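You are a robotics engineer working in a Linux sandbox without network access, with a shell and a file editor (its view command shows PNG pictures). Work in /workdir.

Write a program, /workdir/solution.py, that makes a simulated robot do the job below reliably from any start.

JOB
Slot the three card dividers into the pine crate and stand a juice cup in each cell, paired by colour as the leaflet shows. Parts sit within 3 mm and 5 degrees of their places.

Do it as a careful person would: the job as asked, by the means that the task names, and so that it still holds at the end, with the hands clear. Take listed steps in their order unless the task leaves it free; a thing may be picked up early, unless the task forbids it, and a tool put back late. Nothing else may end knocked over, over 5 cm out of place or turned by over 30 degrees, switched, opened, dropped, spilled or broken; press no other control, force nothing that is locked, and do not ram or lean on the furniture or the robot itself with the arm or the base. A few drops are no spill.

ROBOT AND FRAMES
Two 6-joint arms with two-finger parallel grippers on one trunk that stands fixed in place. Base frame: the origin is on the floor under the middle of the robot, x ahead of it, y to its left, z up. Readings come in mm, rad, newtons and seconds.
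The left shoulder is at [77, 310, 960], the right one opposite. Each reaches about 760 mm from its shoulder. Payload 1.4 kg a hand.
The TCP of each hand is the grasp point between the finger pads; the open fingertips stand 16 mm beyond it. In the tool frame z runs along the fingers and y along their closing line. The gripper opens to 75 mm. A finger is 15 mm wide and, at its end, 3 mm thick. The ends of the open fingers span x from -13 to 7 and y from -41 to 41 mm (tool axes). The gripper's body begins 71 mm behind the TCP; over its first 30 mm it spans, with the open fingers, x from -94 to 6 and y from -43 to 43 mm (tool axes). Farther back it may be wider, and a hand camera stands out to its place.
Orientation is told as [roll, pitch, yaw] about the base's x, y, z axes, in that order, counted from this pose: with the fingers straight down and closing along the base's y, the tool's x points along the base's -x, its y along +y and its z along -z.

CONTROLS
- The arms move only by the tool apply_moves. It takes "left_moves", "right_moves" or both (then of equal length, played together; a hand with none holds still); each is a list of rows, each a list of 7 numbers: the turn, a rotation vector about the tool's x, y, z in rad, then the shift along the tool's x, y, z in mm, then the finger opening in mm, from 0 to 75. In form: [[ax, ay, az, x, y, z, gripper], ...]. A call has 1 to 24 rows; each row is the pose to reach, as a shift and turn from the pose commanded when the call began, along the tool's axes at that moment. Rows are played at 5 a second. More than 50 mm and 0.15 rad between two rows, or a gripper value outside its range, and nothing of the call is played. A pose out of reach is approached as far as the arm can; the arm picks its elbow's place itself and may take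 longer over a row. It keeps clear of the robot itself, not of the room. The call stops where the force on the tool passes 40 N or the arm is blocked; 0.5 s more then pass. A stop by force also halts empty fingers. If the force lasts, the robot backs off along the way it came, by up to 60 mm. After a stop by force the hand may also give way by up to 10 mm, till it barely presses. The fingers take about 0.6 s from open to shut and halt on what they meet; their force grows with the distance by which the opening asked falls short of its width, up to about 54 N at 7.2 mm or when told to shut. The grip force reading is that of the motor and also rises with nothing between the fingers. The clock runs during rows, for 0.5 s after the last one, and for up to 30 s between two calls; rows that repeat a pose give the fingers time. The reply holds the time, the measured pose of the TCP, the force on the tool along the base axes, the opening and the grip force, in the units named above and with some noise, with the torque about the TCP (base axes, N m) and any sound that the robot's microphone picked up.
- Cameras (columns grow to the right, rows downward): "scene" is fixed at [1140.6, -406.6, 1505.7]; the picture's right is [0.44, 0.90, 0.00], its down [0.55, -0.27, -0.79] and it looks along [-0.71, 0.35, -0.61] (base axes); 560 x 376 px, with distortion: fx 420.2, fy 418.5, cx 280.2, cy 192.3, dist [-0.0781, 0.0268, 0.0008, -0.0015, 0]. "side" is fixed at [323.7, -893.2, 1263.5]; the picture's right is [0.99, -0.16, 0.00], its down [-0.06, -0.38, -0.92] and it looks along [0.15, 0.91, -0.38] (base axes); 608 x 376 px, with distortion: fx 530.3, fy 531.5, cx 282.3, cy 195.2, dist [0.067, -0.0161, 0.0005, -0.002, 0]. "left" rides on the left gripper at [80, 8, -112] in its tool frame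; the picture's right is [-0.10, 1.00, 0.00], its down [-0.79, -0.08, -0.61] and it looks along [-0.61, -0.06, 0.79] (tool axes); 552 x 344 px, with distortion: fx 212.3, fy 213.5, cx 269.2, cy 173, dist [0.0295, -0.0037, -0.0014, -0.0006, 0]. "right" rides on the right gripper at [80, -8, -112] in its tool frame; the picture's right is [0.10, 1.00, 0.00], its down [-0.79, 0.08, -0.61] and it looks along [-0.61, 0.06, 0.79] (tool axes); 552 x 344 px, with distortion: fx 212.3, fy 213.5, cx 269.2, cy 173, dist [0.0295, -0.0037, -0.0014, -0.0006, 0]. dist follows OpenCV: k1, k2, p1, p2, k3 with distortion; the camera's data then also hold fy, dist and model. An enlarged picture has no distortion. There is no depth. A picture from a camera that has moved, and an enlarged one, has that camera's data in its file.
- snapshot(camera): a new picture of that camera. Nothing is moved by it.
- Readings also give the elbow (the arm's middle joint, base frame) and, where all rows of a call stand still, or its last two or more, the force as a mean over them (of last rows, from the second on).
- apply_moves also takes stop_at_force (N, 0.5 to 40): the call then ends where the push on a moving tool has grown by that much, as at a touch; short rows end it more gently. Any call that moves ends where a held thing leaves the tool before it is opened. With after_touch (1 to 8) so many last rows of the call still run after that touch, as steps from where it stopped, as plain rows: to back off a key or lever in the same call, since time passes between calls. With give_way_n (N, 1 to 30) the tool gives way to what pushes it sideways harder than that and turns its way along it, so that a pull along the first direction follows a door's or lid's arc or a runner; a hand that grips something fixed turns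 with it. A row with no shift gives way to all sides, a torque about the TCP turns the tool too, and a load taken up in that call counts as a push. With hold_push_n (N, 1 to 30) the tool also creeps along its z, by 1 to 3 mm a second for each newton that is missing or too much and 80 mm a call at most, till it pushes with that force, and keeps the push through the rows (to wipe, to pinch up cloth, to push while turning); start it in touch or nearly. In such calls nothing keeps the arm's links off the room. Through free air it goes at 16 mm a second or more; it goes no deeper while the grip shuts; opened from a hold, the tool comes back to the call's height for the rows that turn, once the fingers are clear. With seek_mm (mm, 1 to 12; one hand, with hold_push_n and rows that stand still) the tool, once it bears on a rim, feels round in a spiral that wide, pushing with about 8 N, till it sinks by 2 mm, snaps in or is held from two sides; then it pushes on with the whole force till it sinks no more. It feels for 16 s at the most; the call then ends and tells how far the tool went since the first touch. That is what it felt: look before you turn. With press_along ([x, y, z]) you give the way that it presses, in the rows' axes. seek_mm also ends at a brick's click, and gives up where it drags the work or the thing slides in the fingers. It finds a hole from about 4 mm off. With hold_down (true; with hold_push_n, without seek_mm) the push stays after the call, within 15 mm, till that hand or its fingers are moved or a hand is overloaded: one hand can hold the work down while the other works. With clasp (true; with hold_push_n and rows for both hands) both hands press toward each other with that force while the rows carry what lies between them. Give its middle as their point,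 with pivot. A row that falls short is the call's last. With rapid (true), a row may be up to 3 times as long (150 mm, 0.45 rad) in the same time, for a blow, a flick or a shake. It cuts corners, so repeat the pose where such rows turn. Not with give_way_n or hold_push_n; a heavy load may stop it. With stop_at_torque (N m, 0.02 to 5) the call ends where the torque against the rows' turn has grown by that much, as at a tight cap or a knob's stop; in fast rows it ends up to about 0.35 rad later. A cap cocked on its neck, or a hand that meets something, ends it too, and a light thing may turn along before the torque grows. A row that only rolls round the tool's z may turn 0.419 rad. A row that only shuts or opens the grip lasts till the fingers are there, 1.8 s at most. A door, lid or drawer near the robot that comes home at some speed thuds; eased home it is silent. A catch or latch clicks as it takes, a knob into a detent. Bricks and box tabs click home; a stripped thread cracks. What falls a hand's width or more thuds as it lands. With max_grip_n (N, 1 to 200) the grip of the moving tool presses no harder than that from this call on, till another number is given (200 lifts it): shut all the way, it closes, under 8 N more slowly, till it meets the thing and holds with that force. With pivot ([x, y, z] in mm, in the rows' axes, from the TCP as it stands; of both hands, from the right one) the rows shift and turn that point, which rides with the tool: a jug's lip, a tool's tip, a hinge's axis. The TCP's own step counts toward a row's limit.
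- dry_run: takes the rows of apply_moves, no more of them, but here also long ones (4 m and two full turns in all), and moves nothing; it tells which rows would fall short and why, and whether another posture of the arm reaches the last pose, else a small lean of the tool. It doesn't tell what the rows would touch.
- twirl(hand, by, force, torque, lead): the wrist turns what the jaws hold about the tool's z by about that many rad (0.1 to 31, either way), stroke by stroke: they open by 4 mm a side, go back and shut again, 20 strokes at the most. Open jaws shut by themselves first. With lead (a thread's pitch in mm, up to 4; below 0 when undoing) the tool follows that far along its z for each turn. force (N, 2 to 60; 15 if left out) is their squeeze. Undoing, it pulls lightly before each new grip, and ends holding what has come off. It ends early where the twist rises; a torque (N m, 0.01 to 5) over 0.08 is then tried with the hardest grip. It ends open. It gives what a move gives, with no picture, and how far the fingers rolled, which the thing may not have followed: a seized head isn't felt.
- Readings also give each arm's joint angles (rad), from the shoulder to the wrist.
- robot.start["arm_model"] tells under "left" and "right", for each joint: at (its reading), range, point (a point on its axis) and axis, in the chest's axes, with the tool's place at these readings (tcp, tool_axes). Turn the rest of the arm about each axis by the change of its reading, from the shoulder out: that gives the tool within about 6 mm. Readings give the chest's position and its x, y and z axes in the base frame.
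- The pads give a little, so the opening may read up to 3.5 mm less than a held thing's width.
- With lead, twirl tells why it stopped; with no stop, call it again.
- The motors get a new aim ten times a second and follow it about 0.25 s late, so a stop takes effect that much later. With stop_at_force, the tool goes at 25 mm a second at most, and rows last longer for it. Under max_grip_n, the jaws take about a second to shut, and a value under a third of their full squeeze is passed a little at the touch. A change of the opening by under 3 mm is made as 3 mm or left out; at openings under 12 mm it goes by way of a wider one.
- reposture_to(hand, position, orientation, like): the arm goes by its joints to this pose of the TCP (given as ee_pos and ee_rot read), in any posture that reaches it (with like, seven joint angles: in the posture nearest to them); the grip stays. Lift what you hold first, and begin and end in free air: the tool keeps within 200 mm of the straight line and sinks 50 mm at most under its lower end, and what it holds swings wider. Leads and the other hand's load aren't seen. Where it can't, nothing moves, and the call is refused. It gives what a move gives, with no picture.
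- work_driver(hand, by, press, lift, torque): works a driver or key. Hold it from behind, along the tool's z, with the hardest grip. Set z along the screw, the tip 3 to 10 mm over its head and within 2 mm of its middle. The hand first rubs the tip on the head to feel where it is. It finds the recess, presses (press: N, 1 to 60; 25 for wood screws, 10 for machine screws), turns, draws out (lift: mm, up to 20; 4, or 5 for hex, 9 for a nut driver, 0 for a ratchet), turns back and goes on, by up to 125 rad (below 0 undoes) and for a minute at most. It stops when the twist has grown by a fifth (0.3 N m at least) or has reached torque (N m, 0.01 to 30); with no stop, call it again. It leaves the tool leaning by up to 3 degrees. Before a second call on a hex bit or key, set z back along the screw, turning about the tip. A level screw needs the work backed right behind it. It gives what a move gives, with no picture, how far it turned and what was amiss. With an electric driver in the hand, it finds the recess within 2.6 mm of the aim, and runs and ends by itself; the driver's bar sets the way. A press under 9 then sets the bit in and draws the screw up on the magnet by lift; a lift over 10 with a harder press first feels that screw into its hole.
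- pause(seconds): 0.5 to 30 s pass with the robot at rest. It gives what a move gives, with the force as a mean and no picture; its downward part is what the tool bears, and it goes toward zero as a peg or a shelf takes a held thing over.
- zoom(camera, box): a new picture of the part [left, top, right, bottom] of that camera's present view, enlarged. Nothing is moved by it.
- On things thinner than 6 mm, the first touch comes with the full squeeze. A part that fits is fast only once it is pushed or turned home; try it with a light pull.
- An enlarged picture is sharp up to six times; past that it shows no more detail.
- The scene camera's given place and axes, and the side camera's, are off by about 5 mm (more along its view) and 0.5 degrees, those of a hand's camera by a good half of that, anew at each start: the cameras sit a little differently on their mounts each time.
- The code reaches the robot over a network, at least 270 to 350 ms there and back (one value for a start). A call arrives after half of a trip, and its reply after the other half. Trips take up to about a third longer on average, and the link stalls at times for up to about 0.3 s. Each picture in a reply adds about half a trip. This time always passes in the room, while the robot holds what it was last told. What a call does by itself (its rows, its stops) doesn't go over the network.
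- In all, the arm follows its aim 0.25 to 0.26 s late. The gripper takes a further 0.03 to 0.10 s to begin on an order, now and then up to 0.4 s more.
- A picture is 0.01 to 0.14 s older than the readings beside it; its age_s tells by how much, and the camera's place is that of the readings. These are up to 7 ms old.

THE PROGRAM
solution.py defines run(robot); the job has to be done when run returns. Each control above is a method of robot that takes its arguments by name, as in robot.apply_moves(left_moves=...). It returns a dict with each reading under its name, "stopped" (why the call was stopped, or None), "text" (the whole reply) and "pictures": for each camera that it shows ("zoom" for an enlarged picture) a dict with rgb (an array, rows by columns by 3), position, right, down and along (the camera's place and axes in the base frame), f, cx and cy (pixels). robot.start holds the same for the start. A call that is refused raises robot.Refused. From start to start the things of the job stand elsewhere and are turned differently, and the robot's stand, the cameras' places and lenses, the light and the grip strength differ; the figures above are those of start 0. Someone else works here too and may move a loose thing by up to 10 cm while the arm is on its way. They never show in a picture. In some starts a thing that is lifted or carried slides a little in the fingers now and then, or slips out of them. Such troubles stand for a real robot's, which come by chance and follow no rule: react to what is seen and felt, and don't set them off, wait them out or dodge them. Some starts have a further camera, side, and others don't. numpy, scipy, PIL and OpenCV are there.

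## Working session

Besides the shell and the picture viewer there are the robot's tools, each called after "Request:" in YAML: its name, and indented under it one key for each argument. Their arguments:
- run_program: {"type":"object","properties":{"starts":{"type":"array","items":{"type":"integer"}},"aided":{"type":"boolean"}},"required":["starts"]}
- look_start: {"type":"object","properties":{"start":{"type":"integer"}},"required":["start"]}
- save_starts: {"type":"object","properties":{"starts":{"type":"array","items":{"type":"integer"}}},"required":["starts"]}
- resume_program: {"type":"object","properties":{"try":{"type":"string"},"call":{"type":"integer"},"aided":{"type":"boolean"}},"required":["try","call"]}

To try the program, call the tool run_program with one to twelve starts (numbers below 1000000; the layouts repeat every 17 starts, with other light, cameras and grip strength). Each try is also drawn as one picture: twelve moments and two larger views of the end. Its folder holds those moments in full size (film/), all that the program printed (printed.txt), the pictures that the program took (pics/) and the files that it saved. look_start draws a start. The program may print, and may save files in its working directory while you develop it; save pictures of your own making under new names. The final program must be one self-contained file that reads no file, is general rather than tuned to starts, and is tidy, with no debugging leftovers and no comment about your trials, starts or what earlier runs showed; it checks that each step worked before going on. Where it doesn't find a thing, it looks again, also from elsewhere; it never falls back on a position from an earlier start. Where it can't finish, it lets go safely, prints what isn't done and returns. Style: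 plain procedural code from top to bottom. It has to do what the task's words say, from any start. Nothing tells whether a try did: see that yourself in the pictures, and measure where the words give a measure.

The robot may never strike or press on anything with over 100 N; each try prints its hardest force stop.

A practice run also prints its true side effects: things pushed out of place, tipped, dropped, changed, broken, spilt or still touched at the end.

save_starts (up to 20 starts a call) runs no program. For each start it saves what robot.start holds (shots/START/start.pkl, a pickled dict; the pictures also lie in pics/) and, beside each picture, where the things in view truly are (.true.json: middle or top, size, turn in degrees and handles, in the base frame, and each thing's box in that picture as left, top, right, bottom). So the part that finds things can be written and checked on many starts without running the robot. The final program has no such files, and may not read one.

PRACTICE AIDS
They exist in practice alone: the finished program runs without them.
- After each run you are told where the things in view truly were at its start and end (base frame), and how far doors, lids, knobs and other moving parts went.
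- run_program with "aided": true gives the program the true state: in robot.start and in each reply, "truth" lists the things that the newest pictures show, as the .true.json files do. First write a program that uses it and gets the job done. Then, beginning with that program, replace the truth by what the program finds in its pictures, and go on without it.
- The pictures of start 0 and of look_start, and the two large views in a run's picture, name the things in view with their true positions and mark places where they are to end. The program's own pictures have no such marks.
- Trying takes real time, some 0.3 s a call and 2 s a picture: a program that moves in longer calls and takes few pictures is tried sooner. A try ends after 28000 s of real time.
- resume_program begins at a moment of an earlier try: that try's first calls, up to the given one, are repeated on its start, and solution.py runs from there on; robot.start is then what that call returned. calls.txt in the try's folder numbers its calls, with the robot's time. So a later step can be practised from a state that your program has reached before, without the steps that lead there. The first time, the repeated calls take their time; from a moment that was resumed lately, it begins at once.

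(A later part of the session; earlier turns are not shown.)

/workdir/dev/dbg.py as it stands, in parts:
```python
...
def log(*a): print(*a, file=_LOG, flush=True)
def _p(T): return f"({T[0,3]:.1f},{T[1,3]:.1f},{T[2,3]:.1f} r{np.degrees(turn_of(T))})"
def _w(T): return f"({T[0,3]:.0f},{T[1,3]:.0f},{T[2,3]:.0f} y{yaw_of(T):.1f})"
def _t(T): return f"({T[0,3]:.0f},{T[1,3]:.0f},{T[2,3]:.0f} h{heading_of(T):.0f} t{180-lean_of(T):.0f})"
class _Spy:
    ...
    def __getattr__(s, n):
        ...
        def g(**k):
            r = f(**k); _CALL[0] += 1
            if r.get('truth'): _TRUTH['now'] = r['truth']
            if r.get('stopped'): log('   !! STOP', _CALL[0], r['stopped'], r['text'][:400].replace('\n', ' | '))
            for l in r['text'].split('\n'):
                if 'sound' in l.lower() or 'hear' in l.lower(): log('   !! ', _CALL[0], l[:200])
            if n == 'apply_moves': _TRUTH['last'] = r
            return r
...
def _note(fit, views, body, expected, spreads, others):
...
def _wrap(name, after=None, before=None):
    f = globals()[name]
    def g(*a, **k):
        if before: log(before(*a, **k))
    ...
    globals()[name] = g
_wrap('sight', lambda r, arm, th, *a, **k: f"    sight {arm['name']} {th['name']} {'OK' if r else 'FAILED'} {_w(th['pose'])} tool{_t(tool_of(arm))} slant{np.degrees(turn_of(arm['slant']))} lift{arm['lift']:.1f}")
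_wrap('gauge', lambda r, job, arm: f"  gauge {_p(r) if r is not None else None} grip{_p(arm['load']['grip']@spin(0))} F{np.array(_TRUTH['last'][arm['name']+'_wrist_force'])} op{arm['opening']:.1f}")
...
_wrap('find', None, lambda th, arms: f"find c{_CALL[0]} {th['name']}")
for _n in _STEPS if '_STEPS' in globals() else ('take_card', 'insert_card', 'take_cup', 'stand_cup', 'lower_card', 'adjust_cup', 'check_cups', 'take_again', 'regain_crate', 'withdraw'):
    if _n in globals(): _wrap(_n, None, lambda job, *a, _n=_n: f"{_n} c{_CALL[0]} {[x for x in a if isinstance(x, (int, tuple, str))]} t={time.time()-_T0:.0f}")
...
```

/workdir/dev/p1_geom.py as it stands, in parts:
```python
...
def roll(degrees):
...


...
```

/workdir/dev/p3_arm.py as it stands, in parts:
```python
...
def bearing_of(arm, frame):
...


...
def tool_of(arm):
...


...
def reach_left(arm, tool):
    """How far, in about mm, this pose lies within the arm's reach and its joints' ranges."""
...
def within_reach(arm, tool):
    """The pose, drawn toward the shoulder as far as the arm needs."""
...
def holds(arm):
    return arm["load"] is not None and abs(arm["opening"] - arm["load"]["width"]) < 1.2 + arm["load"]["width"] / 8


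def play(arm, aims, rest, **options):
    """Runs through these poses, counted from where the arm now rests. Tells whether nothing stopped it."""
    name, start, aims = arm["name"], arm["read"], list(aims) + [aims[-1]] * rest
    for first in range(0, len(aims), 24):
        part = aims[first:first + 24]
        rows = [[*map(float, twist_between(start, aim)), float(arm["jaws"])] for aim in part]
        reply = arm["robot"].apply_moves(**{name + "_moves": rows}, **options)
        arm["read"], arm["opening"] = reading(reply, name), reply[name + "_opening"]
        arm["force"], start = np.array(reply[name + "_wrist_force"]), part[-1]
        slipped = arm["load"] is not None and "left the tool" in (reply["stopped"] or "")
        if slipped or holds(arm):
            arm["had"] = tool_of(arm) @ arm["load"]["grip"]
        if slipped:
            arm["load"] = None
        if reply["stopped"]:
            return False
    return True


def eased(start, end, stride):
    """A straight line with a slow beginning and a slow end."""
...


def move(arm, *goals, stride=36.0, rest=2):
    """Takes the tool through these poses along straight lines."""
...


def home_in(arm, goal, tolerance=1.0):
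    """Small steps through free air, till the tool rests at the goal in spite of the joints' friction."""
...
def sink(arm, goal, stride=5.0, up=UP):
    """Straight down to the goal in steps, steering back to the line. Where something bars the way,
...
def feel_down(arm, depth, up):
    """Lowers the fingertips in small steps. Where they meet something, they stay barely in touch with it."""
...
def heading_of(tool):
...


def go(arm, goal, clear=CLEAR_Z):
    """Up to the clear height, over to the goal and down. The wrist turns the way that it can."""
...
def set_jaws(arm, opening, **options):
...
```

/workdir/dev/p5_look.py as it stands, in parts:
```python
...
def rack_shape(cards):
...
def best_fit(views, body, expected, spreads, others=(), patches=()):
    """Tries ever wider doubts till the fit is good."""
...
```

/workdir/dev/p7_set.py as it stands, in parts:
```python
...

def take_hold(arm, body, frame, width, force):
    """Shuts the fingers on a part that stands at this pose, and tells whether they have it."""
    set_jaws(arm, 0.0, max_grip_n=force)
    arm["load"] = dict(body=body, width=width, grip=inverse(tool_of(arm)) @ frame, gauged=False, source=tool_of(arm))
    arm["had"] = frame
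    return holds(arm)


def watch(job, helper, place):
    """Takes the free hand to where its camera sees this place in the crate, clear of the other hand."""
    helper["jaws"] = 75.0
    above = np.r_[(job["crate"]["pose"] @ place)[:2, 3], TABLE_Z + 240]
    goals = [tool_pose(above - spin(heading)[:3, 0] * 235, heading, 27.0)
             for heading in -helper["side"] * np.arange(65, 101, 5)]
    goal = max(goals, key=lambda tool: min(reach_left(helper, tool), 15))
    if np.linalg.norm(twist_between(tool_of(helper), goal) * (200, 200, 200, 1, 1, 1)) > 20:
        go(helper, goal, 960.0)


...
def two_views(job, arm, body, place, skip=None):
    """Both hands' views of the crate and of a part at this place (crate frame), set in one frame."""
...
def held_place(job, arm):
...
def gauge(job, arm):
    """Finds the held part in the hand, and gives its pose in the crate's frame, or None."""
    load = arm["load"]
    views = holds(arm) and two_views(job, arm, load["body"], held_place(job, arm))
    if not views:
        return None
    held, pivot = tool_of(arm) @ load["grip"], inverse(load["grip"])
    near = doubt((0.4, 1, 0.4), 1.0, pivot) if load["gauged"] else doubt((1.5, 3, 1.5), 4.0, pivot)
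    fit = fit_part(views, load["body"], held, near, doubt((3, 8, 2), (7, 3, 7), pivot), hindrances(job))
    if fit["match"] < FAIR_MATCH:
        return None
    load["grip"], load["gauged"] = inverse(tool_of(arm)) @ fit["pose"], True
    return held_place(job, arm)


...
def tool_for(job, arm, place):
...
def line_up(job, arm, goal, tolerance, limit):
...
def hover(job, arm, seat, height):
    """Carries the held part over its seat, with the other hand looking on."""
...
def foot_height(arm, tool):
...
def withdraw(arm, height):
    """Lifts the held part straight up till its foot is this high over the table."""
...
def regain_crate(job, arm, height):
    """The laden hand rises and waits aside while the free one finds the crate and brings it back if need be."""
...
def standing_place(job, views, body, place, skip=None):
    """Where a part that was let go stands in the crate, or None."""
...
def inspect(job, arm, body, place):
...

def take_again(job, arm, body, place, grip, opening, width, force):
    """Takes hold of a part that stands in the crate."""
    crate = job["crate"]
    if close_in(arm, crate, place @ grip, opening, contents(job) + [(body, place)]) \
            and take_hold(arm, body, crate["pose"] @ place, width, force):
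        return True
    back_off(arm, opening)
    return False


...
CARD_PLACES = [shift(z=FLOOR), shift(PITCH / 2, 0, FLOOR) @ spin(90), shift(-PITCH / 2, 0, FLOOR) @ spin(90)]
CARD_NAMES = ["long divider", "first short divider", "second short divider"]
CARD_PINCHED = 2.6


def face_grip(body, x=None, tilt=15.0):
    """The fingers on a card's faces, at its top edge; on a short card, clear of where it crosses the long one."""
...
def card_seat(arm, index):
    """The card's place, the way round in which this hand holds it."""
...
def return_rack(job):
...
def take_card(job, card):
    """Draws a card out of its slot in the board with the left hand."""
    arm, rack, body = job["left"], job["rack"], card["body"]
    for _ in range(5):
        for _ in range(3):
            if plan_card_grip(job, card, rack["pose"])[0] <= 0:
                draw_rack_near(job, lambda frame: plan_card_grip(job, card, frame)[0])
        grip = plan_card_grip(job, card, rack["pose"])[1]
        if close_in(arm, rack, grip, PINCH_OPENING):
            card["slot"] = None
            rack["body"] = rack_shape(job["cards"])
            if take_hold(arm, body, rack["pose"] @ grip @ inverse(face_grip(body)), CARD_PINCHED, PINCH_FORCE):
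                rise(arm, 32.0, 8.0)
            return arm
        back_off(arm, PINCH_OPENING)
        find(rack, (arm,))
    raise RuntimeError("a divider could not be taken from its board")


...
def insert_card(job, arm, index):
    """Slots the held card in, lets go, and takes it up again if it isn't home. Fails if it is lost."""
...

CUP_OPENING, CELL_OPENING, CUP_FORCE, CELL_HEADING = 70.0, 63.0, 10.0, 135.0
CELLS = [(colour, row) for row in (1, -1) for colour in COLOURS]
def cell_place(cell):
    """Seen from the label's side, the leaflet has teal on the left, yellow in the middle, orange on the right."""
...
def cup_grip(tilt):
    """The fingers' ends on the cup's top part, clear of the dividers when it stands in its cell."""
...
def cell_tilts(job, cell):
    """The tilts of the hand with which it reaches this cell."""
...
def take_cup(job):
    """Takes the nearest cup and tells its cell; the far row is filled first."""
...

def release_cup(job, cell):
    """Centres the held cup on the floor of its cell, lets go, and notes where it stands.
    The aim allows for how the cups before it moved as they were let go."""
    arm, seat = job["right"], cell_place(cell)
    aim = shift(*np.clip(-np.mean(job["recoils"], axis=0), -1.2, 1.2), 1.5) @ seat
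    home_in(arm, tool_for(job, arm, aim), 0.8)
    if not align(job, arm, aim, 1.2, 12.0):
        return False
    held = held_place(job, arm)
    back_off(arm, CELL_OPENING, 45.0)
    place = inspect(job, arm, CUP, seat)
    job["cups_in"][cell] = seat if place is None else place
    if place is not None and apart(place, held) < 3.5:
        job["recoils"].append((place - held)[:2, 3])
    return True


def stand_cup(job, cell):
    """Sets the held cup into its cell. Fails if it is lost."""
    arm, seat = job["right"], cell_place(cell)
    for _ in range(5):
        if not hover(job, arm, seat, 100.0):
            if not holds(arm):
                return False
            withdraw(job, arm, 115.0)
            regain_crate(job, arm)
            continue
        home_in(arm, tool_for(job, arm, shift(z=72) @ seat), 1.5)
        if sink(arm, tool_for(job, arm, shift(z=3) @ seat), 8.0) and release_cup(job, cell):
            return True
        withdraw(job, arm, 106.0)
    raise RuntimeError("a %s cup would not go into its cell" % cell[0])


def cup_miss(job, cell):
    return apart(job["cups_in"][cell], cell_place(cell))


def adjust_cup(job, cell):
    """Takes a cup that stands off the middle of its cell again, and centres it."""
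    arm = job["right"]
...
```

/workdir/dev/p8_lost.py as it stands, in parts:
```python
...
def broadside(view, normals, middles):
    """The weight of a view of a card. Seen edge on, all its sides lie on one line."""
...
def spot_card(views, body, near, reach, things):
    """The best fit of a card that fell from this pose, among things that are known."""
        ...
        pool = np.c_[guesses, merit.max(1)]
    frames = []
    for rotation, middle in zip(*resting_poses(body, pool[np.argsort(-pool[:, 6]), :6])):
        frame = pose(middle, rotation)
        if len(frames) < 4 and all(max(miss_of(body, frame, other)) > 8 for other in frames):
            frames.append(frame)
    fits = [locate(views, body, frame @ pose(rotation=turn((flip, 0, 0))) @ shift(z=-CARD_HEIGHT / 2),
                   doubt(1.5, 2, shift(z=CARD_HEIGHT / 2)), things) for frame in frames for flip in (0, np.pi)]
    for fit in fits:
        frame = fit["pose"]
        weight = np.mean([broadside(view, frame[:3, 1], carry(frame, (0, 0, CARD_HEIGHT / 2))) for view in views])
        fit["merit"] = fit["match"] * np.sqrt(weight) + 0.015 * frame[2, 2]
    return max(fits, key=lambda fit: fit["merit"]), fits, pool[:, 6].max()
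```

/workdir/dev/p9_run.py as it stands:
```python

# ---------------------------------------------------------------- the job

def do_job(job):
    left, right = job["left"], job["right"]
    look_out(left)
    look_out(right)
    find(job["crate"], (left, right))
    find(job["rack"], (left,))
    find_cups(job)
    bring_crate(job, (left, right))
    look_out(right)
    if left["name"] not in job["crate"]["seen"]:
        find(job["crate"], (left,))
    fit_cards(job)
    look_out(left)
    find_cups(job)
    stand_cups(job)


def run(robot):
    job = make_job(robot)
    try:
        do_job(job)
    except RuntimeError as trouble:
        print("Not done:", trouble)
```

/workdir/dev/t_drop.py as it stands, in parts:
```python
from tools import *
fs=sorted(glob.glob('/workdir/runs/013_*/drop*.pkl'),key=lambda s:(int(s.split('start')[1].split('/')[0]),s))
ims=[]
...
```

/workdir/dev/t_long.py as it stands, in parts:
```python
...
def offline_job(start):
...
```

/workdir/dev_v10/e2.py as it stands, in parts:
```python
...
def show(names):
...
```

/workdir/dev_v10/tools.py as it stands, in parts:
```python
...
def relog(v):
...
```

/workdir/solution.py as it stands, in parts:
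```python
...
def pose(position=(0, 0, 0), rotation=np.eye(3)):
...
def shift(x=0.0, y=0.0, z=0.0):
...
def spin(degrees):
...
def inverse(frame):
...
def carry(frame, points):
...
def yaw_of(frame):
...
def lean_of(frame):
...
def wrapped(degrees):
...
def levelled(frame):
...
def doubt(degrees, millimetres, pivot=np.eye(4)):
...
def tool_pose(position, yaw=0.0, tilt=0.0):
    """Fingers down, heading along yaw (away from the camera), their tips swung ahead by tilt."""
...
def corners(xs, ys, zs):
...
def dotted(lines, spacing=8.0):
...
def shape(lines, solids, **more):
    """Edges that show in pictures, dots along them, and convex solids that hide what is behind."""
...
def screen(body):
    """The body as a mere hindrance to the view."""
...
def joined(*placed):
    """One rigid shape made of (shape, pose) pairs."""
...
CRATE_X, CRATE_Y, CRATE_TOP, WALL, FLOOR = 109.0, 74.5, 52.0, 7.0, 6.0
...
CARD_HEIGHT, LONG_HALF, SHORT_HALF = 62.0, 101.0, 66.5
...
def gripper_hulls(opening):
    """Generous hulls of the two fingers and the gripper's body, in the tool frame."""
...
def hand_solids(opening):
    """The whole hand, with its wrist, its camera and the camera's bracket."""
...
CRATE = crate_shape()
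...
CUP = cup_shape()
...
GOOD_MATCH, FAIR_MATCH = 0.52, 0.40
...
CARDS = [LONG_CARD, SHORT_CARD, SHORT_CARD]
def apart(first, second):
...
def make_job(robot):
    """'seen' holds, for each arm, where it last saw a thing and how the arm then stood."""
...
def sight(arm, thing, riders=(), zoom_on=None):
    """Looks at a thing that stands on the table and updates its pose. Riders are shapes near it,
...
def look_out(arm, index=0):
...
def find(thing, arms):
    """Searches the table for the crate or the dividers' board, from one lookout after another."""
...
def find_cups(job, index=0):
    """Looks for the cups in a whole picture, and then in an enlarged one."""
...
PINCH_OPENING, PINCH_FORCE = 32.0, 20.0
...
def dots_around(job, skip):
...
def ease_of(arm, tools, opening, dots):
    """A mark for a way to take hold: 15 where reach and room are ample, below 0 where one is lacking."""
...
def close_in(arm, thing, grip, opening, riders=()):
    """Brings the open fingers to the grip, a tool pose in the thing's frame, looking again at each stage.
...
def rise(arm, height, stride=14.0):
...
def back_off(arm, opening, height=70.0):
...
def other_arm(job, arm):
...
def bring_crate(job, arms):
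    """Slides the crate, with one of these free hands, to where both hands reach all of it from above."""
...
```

```bash
cd /workdir/dev; cat > ed.py <<'E'
def sub(f,a,b,n=1):
    s=open(f).read(); assert s.count(a)>=1,(f,a); open(f,'w').write(s.replace(a,b) if n==0 else s.replace(a,b,n))
def between(f,a,b,new):
    s=open(f).read(); i=s.index(a); j=s.index(b,i) if b else len(s); open(f,'w').write(s[:i]+new+s[j:])
E
python3 - <<'E'
from ed import *
sub('p3_arm.py','''    return arm["load"] is not None and abs(arm["opening"] - arm["load"]["width"]) < 1.2 + arm["load"]["width"] / 8
''','''    load = arm["load"]
    return load is not None and not load["gone"] and load["least"] < arm["opening"] < load["most"]
''')
sub('p3_arm.py','''        slipped = arm["load"] is not None and "left the tool" in (reply["stopped"] or "")
        if slipped or holds(arm):
            arm["had"] = tool_of(arm) @ arm["load"]["grip"]
        if slipped:
            arm["load"] = None
''','''        slipped = arm["load"] is not None and "left the tool" in (reply["stopped"] or "")
        if slipped or holds(arm):
            arm["had"], arm["load"]["gone"] = tool_of(arm) @ arm["load"]["grip"], slipped
''')
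between('p7_set.py','def take_hold','def watch(','''FACE_HOLD = dict(force=PINCH_FORCE, least=1.0, most=6.0)
EDGE_HOLD = dict(force=4.0, least=54.0, most=66.0)
CUP_HOLD = dict(force=10.0, least=43.0, most=56.0)


def take_hold(arm, body, frame, hold):
    """Shuts the fingers on a part that stands at this pose, and tells whether they have it."""
    set_jaws(arm, 0.0, max_grip_n=hold["force"])
    tool, arm["had"] = tool_of(arm), frame
    arm["load"] = dict(hold, body=body, grip=inverse(tool) @ frame, source=tool, gauged=False, gone=False)
    return holds(arm)


''')
sub('p7_set.py','opening, width, force):','opening, hold):')
sub('p7_set.py','@ place, width, force)','@ place, hold)')
sub('p7_set.py','CARD_PINCHED = 2.6\n','')
sub('p7_set.py','CARD_PINCHED, PINCH_FORCE','FACE_HOLD',0)
sub('p7_set.py','CUP_OPENING, CELL_OPENING, CUP_FORCE, CELL_HEADING = 70.0, 63.0, 10.0, 135.0','CUP_OPENING, CELL_OPENING, CELL_HEADING = 70.0, 63.0, 135.0')
sub('p7_set.py','CUP_FORCE','CUP_HOLD',0)
between('p7_set.py','def release_cup',None,'''def release_cup(job, cell):
    """Centres the held cup on the floor of its cell, lets go, and notes where it stands.
    The aim allows for how the cups before it moved as they were let go."""
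    arm, seat = job["right"], cell_place(cell)
    if not line_up(job, arm, shift(*np.clip(-np.mean(job["recoils"], axis=0), -1.2, 1.2), 1.5) @ seat, 1.2, 12.0):
        return False
    held = held_place(job, arm)
    back_off(arm, CELL_OPENING, 45.0)
    place = inspect(job, arm, CUP, seat)
    job["cups_in"][cell] = held if place is None else place
    if place is not None and apart(place, held) < 3.5:
        job["recoils"].append((place - held)[:2, 3])
    return True


def stand_cup(job, cell):
    """Sets the held cup into its cell. If it slips out, it is looked for there and on the table."""
    arm, seat = job["right"], cell_place(cell)
    for _ in range(6):
        if not holds(arm):
            break
        if not hover(job, arm, seat, 100.0):
            regain_crate(job, arm, 115.0)
        elif home_in(arm, tool_for(job, arm, shift(z=72) @ seat), 1.5) \\
                and sink(arm, tool_for(job, arm, shift(z=3) @ seat), 8.0) and release_cup(job, cell):
            return
        else:
            withdraw(arm, 106.0)
    if holds(arm):
        raise RuntimeError("a %s cup would not go into its cell" % cell[0])
    back_off(arm, CELL_OPENING, 30.0)
    place = inspect(job, arm, CUP, seat) if apart(arm["had"], job["crate"]["pose"] @ seat) < 40 else None
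    if place is not None and lean_of(place) < 8:
        job["cups_in"][cell] = place
    else:
        find_cups(job)


def cup_miss(job, cell):
    return apart(job["cups_in"][cell], cell_place(cell))


def adjust_cup(job, cell):
    """Takes a cup that stands off the middle of its cell again, and centres it."""
    arm = job["right"]
    watch(job, job["left"], cell_place(cell))
    place = job["cups_in"].pop(cell)
    upright = pose(place[:3, 3]) @ spin(CELL_HEADING)
    if not take_again(job, arm, CUP, upright, cup_grip(cell_tilts(job, cell)[0]), CELL_OPENING + 4, CUP_HOLD):
        job["cups_in"][cell] = place
    elif not (rise(arm, 3.0) and release_cup(job, cell)):
        withdraw(arm, 106.0)
        stand_cup(job, cell)


def check_cups(job):
    """Looks at all the cups in the crate from both sides, and gives the cells that are in doubt."""
    arm, middle = job["right"], shift(z=FLOOR)
    for hand in (job["left"], arm):
        watch(job, hand, middle)
    views = two_views(job, arm, shape([], []), middle)
    if views is None:
        find(job["crate"], (arm, job["left"]))
        bring_crate(job, (job["left"], arm))
        return None
    found = {cell: standing_place(job, views, CUP, place, cell) for cell, place in job["cups_in"].items()}
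    job["cups_in"].update({cell: place for cell, place in found.items() if place is not None})
    return [cell for cell in found if found[cell] is None or cup_miss(job, cell) > 2.2]


def stand_cups(job):
    rounds = 0
    for _ in range(len(CELLS) + 10):
        if len(job["cups_in"]) < len(CELLS):
            cell = take_cup(job)
            stand_cup(job, cell)
            for _ in range(2):
                if cell in job["cups_in"] and cup_miss(job, cell) > 1.9:
                    adjust_cup(job, cell)
            continue
        doubtful, rounds = check_cups(job), rounds + 1
        if doubtful == []:
            return
        if rounds > 3:
            break
        for cell in doubtful or ():
            adjust_cup(job, cell)
    raise RuntimeError("not all cups were seen to stand in the middle of their cells")
''')
between('p8_lost.py','    for fit in fits:',None,'''    for fit in fits:
        frame = fit["pose"]
        weight = np.mean([broadside(view, frame[:3, 1], carry(frame, (0, 0, CARD_HEIGHT / 2))) for view in views])
        fit["merit"] = fit["match"] * np.sqrt(weight) + 0.015 * frame[2, 2]
    return max(fits, key=lambda fit: fit["merit"])


def search_card(job, arm, card):
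    """Looks from three sides at where the card fell. The crate or the board, whichever is nearer,
    sets the views in one frame. Gives that thing and the card's pose, or None for it."""
    anchor, other = sorted((job["crate"], job["rack"]), key=lambda thing: apart(thing["pose"], card["fallen"]))
    spot, views, arm["jaws"] = levelled(card["fallen"]), [], 75.0
    around = carry(spot, corners(np.linspace(-160, 160, 7), np.linspace(-160, 160, 7), (0,)))
    look_out(other_arm(job, arm))
    for heading in bearing_of(arm, spot) + np.array([-45, 45, 0]):
        go(arm, within_reach(arm, tool_pose(spot[:3, 3] + spin(heading)[:3, :3] @ (-50, 0, 230), heading, 5)), 960.0)
        view = sight(arm, anchor, (), np.r_[carry(inverse(anchor["pose"]), around), anchor["body"]["dots"]])
        if view:
            views.append(dict(view, pose=inverse(anchor["pose"]) @ view["pose"]))
    if len(views) < 2:
        find(anchor, (arm,))
        return anchor, None
    views = [dict(view, pose=anchor["pose"] @ view["pose"]) for view in views]
    things, best = [(thing["body"], thing["pose"]) for thing in (anchor, other)], None
    for reach in (30.0, 45.0, 75.0):
        fit = spot_card(views, card["body"], card["fallen"], reach, things)
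        best = fit if best is None or fit["merit"] > best["merit"] else best
    return anchor, best["pose"] if best["merit"] > FAIR_MATCH else None


def plan_face_grip(job, arm, index, frame, dots):
    """The best way to take a card at this pose by its faces, and to slot it in from that hold.
    Gives the mark, the card's pose turned the way of the hand, and the grip."""
    body, seat, options = CARDS[index], job["crate"]["pose"] @ card_seat(arm, index), []
    for x, fault in ((-36, 0), (36, 1)) if index else ((0, 0), (-18, 1), (18, 1), (-58, 2), (58, 2)):
        for tilt in (5, 15, 28):
            grip = face_grip(body, x, tilt)
            at_seat = min(reach_left(arm, shift(z=z) @ seat @ grip) for z in (0, 90)) / 2
            for base in (frame, frame @ spin(180)):
                ease = ease_of(arm, [base @ grip, base @ shift(z=45) @ grip], PINCH_OPENING, dots)
                options.append((min(ease, at_seat, 10) - 0.7 * fault - 0.08 * abs(tilt - 15), base, grip))
    return max(options, key=lambda option: option[0])


def plan_edge_grip(arm, index, frame, dots):
    """The best way to come down on both long edges of a lying card. Gives the mark, a frame whose z is the way
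    of approach and whose origin is at the height of the card's lower edge, and the grip just above that edge."""
    across = frame[:3, 2]
    slope = np.degrees(np.arcsin(across[2]))
    askew = np.clip(slope, -23, 23)
    axes = spin(np.degrees(np.arctan2(across[1], across[0])) - 90) @ roll(slope - askew)
    options = []
    for x in (0, -15, 15, -55, 55, -72, 72, -88, 88) if index == 0 else (-22, 22, -12, 12, -32, 32, -48, 48):
        base = pose(carry(frame, (x, 0, CARD_HEIGHT / 2))) @ axes @ shift(z=-31 * abs(np.sin(np.radians(askew))))
        for heading in (0, 180):
            for tilt in (0, 12):
                grip = tool_pose((0, 0, 7), heading, tilt) @ shift(3, 0, -16)
                tools = [base @ shift(z=z) @ grip for z in (-7, 30, 60)]
                options.append((min(ease_of(arm, tools, 75.0, dots), 9) - 0.03 * abs(x - 0) - 0.1 * tilt, base, grip))
    return max(options, key=lambda option: option[0])


def loose_thing(base, *placed):
    """Shapes at these poses, as one thing to close in on along the z axis of the base."""
    return dict(loose=True, pose=base, seen={}, body=joined(*[(body, inverse(base) @ at) for body, at in placed]))


def between_postures(arm):
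    """A pose in free air from which the wrist can turn either way."""
    heading = -22.0 * arm["side"]
    return tool_pose(arm["base"] + spin(heading)[:3, :3] @ (350, 0, 15), heading, 40)


def hand_over(job, giver, index):
    """The hand that has the card by its edges shows it upright to the other, which takes it by its faces.
    Gives the hand that had the card last."""
    taker, body, to_tool = other_arm(job, giver), CARDS[index], inverse(giver["load"]["grip"])
    hand = [carry(to_tool, hull) for hull in gripper_hulls(CARD_HEIGHT)]
    dots = dotted([(a, b) for hull in hand for a in hull for b in hull], 10.0)
    frames = [shift(385, 0, 885) @ spin(yaw) @ roll(lean) for yaw in range(0, 360, 8) for lean in range(-30, 31, 6)]
    frame = max(frames, key=lambda frame: min(reach_left(giver, frame @ to_tool), 70) - lean_of(frame)
                - 0.3 * abs(wrapped(2 * (yaw_of(frame) - bearing_of(taker, frame)))))
    _, base, grip = plan_face_grip(job, taker, index, frame, carry(frame, dots))
    side = np.sign(carry(inverse(base) @ frame @ to_tool, (0, 0, -100))[1])
    look_out(taker)
    if not (go(giver, between_postures(giver), 930.0) and move(giver, frame @ to_tool, stride=24.0)):
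        return giver
    for attempt in range(4):
        card = loose_thing(base, (body, frame), (shape([], hand_solids(CARD_HEIGHT)), frame @ to_tool))
        taker["jaws"] = 75.0
        go(taker, within_reach(taker, base @ tool_pose((grip[0, 3], -side * 65, 115 + 10 * attempt), side * 35, 15)))
        if sight(taker, card) and close_in(taker, card, shift(y=side) @ grip, PINCH_OPENING) \\
                and take_hold(taker, body, card["pose"], FACE_HOLD):
            giver["load"] = None
            set_jaws(giver, 75.0)
            move(giver, tool_of(giver) @ shift(z=-45), between_postures(giver), stride=18.0)
            return taker
        back_off(taker, PINCH_OPENING, 50.0)
        if not (set_jaws(giver, 0.0) and holds(giver)):
            look_out(taker)
            return giver
    raise RuntimeError("a divider could not be passed to the other hand")


def recover_card(job, card, index):
    """Picks up a fallen card. Gives the hand that had it last, or None if there is no way to take it now."""
    arm, body, rack = job["left" if card["fallen"][1, 3] > -60 else "right"], card["body"], job["rack"]
    anchor, frame = search_card(job, arm, card)
    if frame is None:
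        return None
    dots = dots_around(job, None)
    by_faces = lean_of(frame) < 48
    ease, base, grip = plan_face_grip(job, arm, index, frame, dots) if by_faces \\
        else plan_edge_grip(arm, index, frame, dots)
    if ease < -4:
        return None
    opening = PINCH_OPENING if by_faces else 75.0
    thing = loose_thing(base, (body, frame), (anchor["body"] if by_faces else screen(anchor["body"]), anchor["pose"]))
    if not close_in(arm, thing, grip, opening, (), 34.0 if by_faces else 55.0):
        back_off(arm, opening, 90.0)
        return None
    if not by_faces:
        feel_down(arm, 15.0, thing["pose"][:3, 2])
    held = thing["pose"] if by_faces else thing["pose"] @ inverse(base) @ frame
    if take_hold(arm, body, held, FACE_HOLD if by_faces else EDGE_HOLD):
        withdraw(arm, 100.0)
    return hand_over(job, arm, index) if holds(arm) and not by_faces else arm


def fit_card(job, index):
    """Gets a card of the right kind into its place. One that can't be picked up now lets its twin go first."""
    for _ in range(8):
        card = next(card for card in job["cards"] if card["body"] is CARDS[index])
        others = [other for other in job["cards"] if other is not card]
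        arm = take_card(job, card) if card["slot"] is not None else recover_card(job, card, index)
        if arm is None:
            job["cards"] = others + [card]
        elif insert_card(job, arm, index):
            job["cards"] = others
            job["cards_in"].append((CARDS[index], CARD_PLACES[index]))
            job["crate"]["body"] = joined((CRATE, np.eye(4)), *job["cards_in"])
            return
        else:
            card["fallen"], arm["load"] = arm["had"], None
            rise(arm, 40.0)
            if 180 - lean_of(tool_of(arm)) > 45:
                move(arm, between_postures(arm))
    raise RuntimeError("the %s fell and could not be picked up" % CARD_NAMES[index])
''')
open('p9_run.py','w').write('''

# ---------------------------------------------------------------- the job

def do_job(job):
    left, right = job["left"], job["right"]
    look_out(left)
    look_out(right)
    find(job["crate"], (left, right))
    find(job["rack"], (left,))
    find_cups(job)
    bring_crate(job, (left, right))
    look_out(right)
    if left["name"] not in job["crate"]["seen"]:
        find(job["crate"], (left,))
    for index in range(len(CARDS)):
        fit_card(job, index)
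    look_out(right)
    return_rack(job)
    look_out(left)
    find_cups(job)
    stand_cups(job)


def let_go(arm):
    """Sets down what the hand still holds where it took it, and takes the hand clear."""
    if holds(arm):
        source = arm["load"]["source"]
        go(arm, shift(z=30) @ source, 940.0)
        sink(arm, shift(z=-foot_height(arm, source)) @ source)
    back_off(arm, min(arm["opening"] + 14, 75.0))
    look_out(arm)


def run(robot):
    job = make_job(robot)
    try:
        do_job(job)
    except (RuntimeError, robot.Refused) as trouble:
        for arm in sorted((job["left"], job["right"]), key=holds):
            let_go(arm)
        missing = CARD_NAMES[len(job["cards_in"]):] \\
            + ["%s cup" % cell[0] for cell in CELLS if cell not in job["cups_in"]]
        print("Not done: %s. Not in the crate: %s." % (trouble, ", ".join(missing) or "nothing"))
''')
sub('dbg.py',"""for _n in _STEPS if '_STEPS' in globals() else ('take_card', 'insert_card', 'take_cup', 'stand_cup', 'lower_card', 'adjust_cup', 'check_cups', 'take_again', 'regain_crate', 'withdraw'):""",
"""_wrap('search_card', lambda r, job, arm, card: f"search_card {r[0]['name']} {None if r[1] is None else _p(r[1])} lean {None if r[1] is None else round(lean_of(r[1]))} truth {[(t['centre'], t['tilt']) for t in _TRUTH.get('now', []) if t['name'].endswith('divider')]} mid {None if r[1] is None else carry(r[1], (0, 0, 31))}")
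def _spot_log(r, views, body, near, reach, things):
    _note(dict(r, colour=r['merit']), views, body, near, [], things); return f"   spot_card merit {r['merit']:.2f} {_p(r['pose'])}"
_wrap('spot_card', _spot_log)
_wrap('plan_face_grip', lambda r, *a: f"  plan_face {r[0]:.1f} {_p(r[1])} grip{_t(r[2])}")
_wrap('plan_edge_grip', lambda r, *a: f"  plan_edge {r[0]:.1f} {_p(r[1])} grip{_t(r[2])}")
_wrap('feel_down', lambda r, arm, *a: f"  felt c{_CALL[0]} {_p(tool_of(arm))} F{arm['force']}", lambda arm, *a: f"  feel_down c{_CALL[0]} {_p(tool_of(arm))} F{arm['force']}")
_wrap('withdraw', None, lambda arm, h: f"withdraw c{_CALL[0]} {h} holds {holds(arm)}")
for _n in ('take_card', 'insert_card', 'take_cup', 'stand_cup', 'lower_card', 'adjust_cup', 'check_cups', 'take_again', 'regain_crate', 'recover_card', 'hand_over', 'fit_card'):""")
sub('dbg.py',"""{th['name']} {'OK' if r""","""{th.get('name', 'card')} {'OK' if r""")
sub('dbg.py',"""{_w(th['pose'])} tool""","""{(_p if 'loose' in th else _w)(th['pose'])} tool""")
sub('dbg.py',"r['text'][:400]","r['text'][:0]")
sub('dbg.py',"log('   !! STOP', _CALL[0], r['stopped'],","log('   !! STOP', _CALL[0], r['stopped'][:70], r.get('left_ee_pos'), r.get('right_ee_pos'), r.get('left_opening'), r.get('right_opening'),")
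E
cd ..; ./build.sh; grep -n "CARD_GRIPS\|\"push\"\|rack_shape" solution.py
```

```text
855:def rack_shape(cards):
865:    rack = dict(name="dividers' board", body=rack_shape(cards), pose=None, patches=rack_patches,
1352:            rack["body"] = rack_shape(job["cards"])
```

```bash
cd /workdir/dev; cat > t_pick.py <<'E'
from t_long import *
def T(T): return f"({T[0,3]:.0f},{T[1,3]:.0f},{T[2,3]:.0f} h{heading_of(T):.0f} t{180-lean_of(T):.0f})"
fs=sorted(glob.glob('/workdir/runs/013_*/drop*.pkl'),key=lambda s:(int(s.split('start')[1].split('/')[0]),s))
cache=pickle.load(open('/tmp/drops.pkl','rb')) if os.path.exists('/tmp/drops.pkl') else {}
for f in fs:
    d=pickle.load(open(f,'rb')); tag=f.split('start')[1].replace('/drop','.')[:-4]; k=d['k']
    job=offline_job(0); job['crate']['pose']=d['crate']; job['rack']['pose']=d['rack']
    for c in job['cards'][:k+1]: c['slot']=None
    job['rack']['body']=rack_shape(job['cards'])
    anchor=job['crate' if d['kind']=='crate' else 'rack']; A=anchor['pose']
    if tag not in cache:
        views=[]
        for v in d['views']:
            v=relog(v); piv=pose(carry(inverse(A),v['pose'][:3,3]-(0,0,100)))
            fit=best_fit([v],anchor['body'],A,[(doubt(3,7,piv)+doubt((.1,.1,3),(6,6,.1)))*s for s in (1,2.5)],(),anchor['patches'](v))
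            v['pose']=A@inverse(fit['pose'])@v['pose']; views.append(v)
        cache[tag]=max([spot_card(views,CARDS[k],d['at'],r,[(anchor['body'],A)]) for r in (30,45,75)],key=lambda f:f['merit']); pickle.dump(cache,open('/tmp/drops.pkl','wb'))
    frame=cache[tag]['pose']; arm=job['left']; dots=dots_around(job,None); t0=time.time()
    faces=lean_of(frame)<48
    ease,base,grip=plan_face_grip(job,arm,k,frame,dots) if faces else plan_edge_grip(arm,k,frame,dots)
    tool=base@grip
    s=f"{tag} {d['kind']} m{cache[tag]['merit']:.2f} lean{lean_of(frame):.0f} {'face' if faces else 'edge'} ease {ease:.1f} reach {reach_left(arm,tool):.0f} {T(tool)} x{(inverse(frame)@tool)[0,3]:.0f}"
    if not faces:
        giver,taker=arm,job['right']; to_tool=inverse(frame)@tool@shift(z=14)
        hand=[carry(to_tool,h) for h in gripper_hulls(62)]; hd=dotted([(a,b) for h in hand for a in h for b in h],10.)
        frames=[shift(385,0,885)@spin(y)@roll(l) for y in range(0,360,8) for l in range(-30,31,6)]
        fr=max(frames,key=lambda fr:min(reach_left(giver,fr@to_tool),70)-lean_of(fr)-0.3*abs(wrapped(2*(yaw_of(fr)-bearing_of(taker,fr)))))
        e,b,g=plan_face_grip(job,taker,k,fr,carry(fr,hd)); side=np.sign(carry(inverse(b)@fr@to_tool,(0,0,-100))[1])
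        mid=between_postures(giver); up=within_reach(giver,shift(z=930-tool[2,3])@tool); show=fr@to_tool
        pr=lambda a,x,y:min(reach_left(a,t) for t in eased(x,y,10))
        look=b@tool_pose((g[0,3],-side*65,115),side*35,15)
        s+=f" | show y{yaw_of(fr):.0f} l{lean_of(fr):.0f} r{reach_left(giver,show):.0f} paths {pr(giver,up,mid):.0f} {pr(giver,mid,show):.0f} {pr(giver,show,show@shift(z=-45)):.0f} {pr(giver,show@shift(z=-45),mid):.0f} taker {e:.1f} {T(g)} look {reach_left(taker,look):.0f} {reach_left(taker,b@shift(z=75)@g):.0f}"
    print(s,'%.0fs'%(time.time()-t0),flush=True)
E
python3 t_pick.py
```

```text
0.0 table m0.45 lean90 edge ease 9.0 reach 83 (227,230,767 h-70 t0) x-2 | show y40 l12 r81 paths 83 81 51 51 taker 8.6 (-58,0,56 h0 t15) look 42 49 0s
0.1 board m0.68 lean87 edge ease 8.6 reach 55 (494,459,787 h-70 t0) x-15 | show y-136 l12 r79 paths 2 71 36 36 taker -6.4 (-36,0,56 h0 t28) look 9 76 0s
1.0 table m0.54 lean89 edge ease 9.0 reach 117 (279,262,765 h-72 t0) x-3 | show y40 l12 r87 paths 99 87 49 49 taker 8.6 (-58,0,56 h0 t15) look 42 49 0s
1.1 board m0.74 lean81 edge ease 1.7 reach 137 (392,467,787 h108 t0) x-9 | show y40 l6 r77 paths 74 66 33 32 taker 8.2 (36,0,56 h0 t28) look -73 25 0s
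2.0 table m0.57 lean89 edge ease 9.0 reach 110 (281,283,767 h67 t0) x-4 | show y-136 l12 r72 paths 97 65 31 30 taker 7.6 (58,0,56 h0 t28) look -73 3 0s
2.1 crate m0.72 lean28 face ease 9.0 reach 71 (274,-46,842 h-4 t1) x-36 0s
2.2 board m0.72 lean90 edge ease 8.6 reach 19 (547,295,787 h-113 t0) x-9 | show y48 l12 r71 paths 9 71 39 39 taker 8.3 (36,0,56 h0 t28) look -85 16 0s
3.0 board m0.51 lean111 edge ease 9.0 reach 41 (478,551,767 h-70 t0) x-3 | show y-112 l30 r73 paths 3 73 62 65 taker -2.3 (-58,0,56 h0 t28) look -194 -66 0s
4.0 crate m0.66 lean77 edge ease -3.7 reach 155 (321,105,815 h-88 t0) x-95 | show y40 l0 r70 paths 87 56 30 22 taker 9.8 (0,0,56 h0 t15) look -2 -2 0s
4.1 board m0.61 lean2 face ease 10.0 reach 60 (489,291,804 h-101 t13) x-36 0s
5.0 table m0.50 lean1 face ease 10.0 reach 102 (299,293,798 h77 t15) x0 0s
5.1 board m0.75 lean8 face ease 10.0 reach 101 (466,323,817 h76 t7) x-36 0s
6.0 crate m0.60 lean14 face ease 10.0 reach 49 (381,7,824 h-86 t1) x0 0s
6.1 table m0.55 lean91 edge ease 8.6 reach 56 (251,222,769 h90 t0) x-9 | show y40 l18 r81 paths 58 69 38 37 taker 8.3 (36,0,56 h0 t28) look -79 26 0s
6.2 board m0.51 lean4 face ease 10.0 reach 46 (515,289,798 h-90 t16) x-36 0s
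7.0 crate m0.61 lean14 face ease 10.0 reach 90 (317,5,824 h-89 t1) x0 0s
7.1 board m0.53 lean73 edge ease 0.8 reach 104 (460,313,785 h-96 t0) x9 | show y40 l0 r100 paths 65 99 60 61 taker 9.0 (-36,0,56 h0 t28) look 35 78 0s
8.0 crate m0.70 lean15 face ease 10.0 reach 66 (347,-3,800 h-90 t21) x0 0s
8.1 board m0.68 lean1 face ease 10.0 reach 88 (488,289,803 h72 t15) x-36 0s
10.0 crate m0.64 lean129 edge ease -4.7 reach 45 (388,21,770 h-86 t20) x-6 | show y-96 l30 r57 paths 7 57 43 47 taker -102.4 (58,0,56 h0 t28) look -184 -114 0s
10.1 board m0.79 lean9 face ease 10.0 reach 99 (432,470,818 h106 t6) x-36 0s
13.0 table m0.66 lean0 face ease 10.0 reach 116 (308,307,796 h85 t15) x0 0s
13.1 crate m0.72 lean22 face ease 9.0 reach 64 (323,-37,836 h1 t6) x-36 0s
13.2 board m0.77 lean1 face ease 10.0 reach 166 (392,433,802 h85 t15) x-36 0s
16.0 board m0.52 lean1 face ease 10.0 reach 50 (534,293,799 h-78 t15) x0 0s
```

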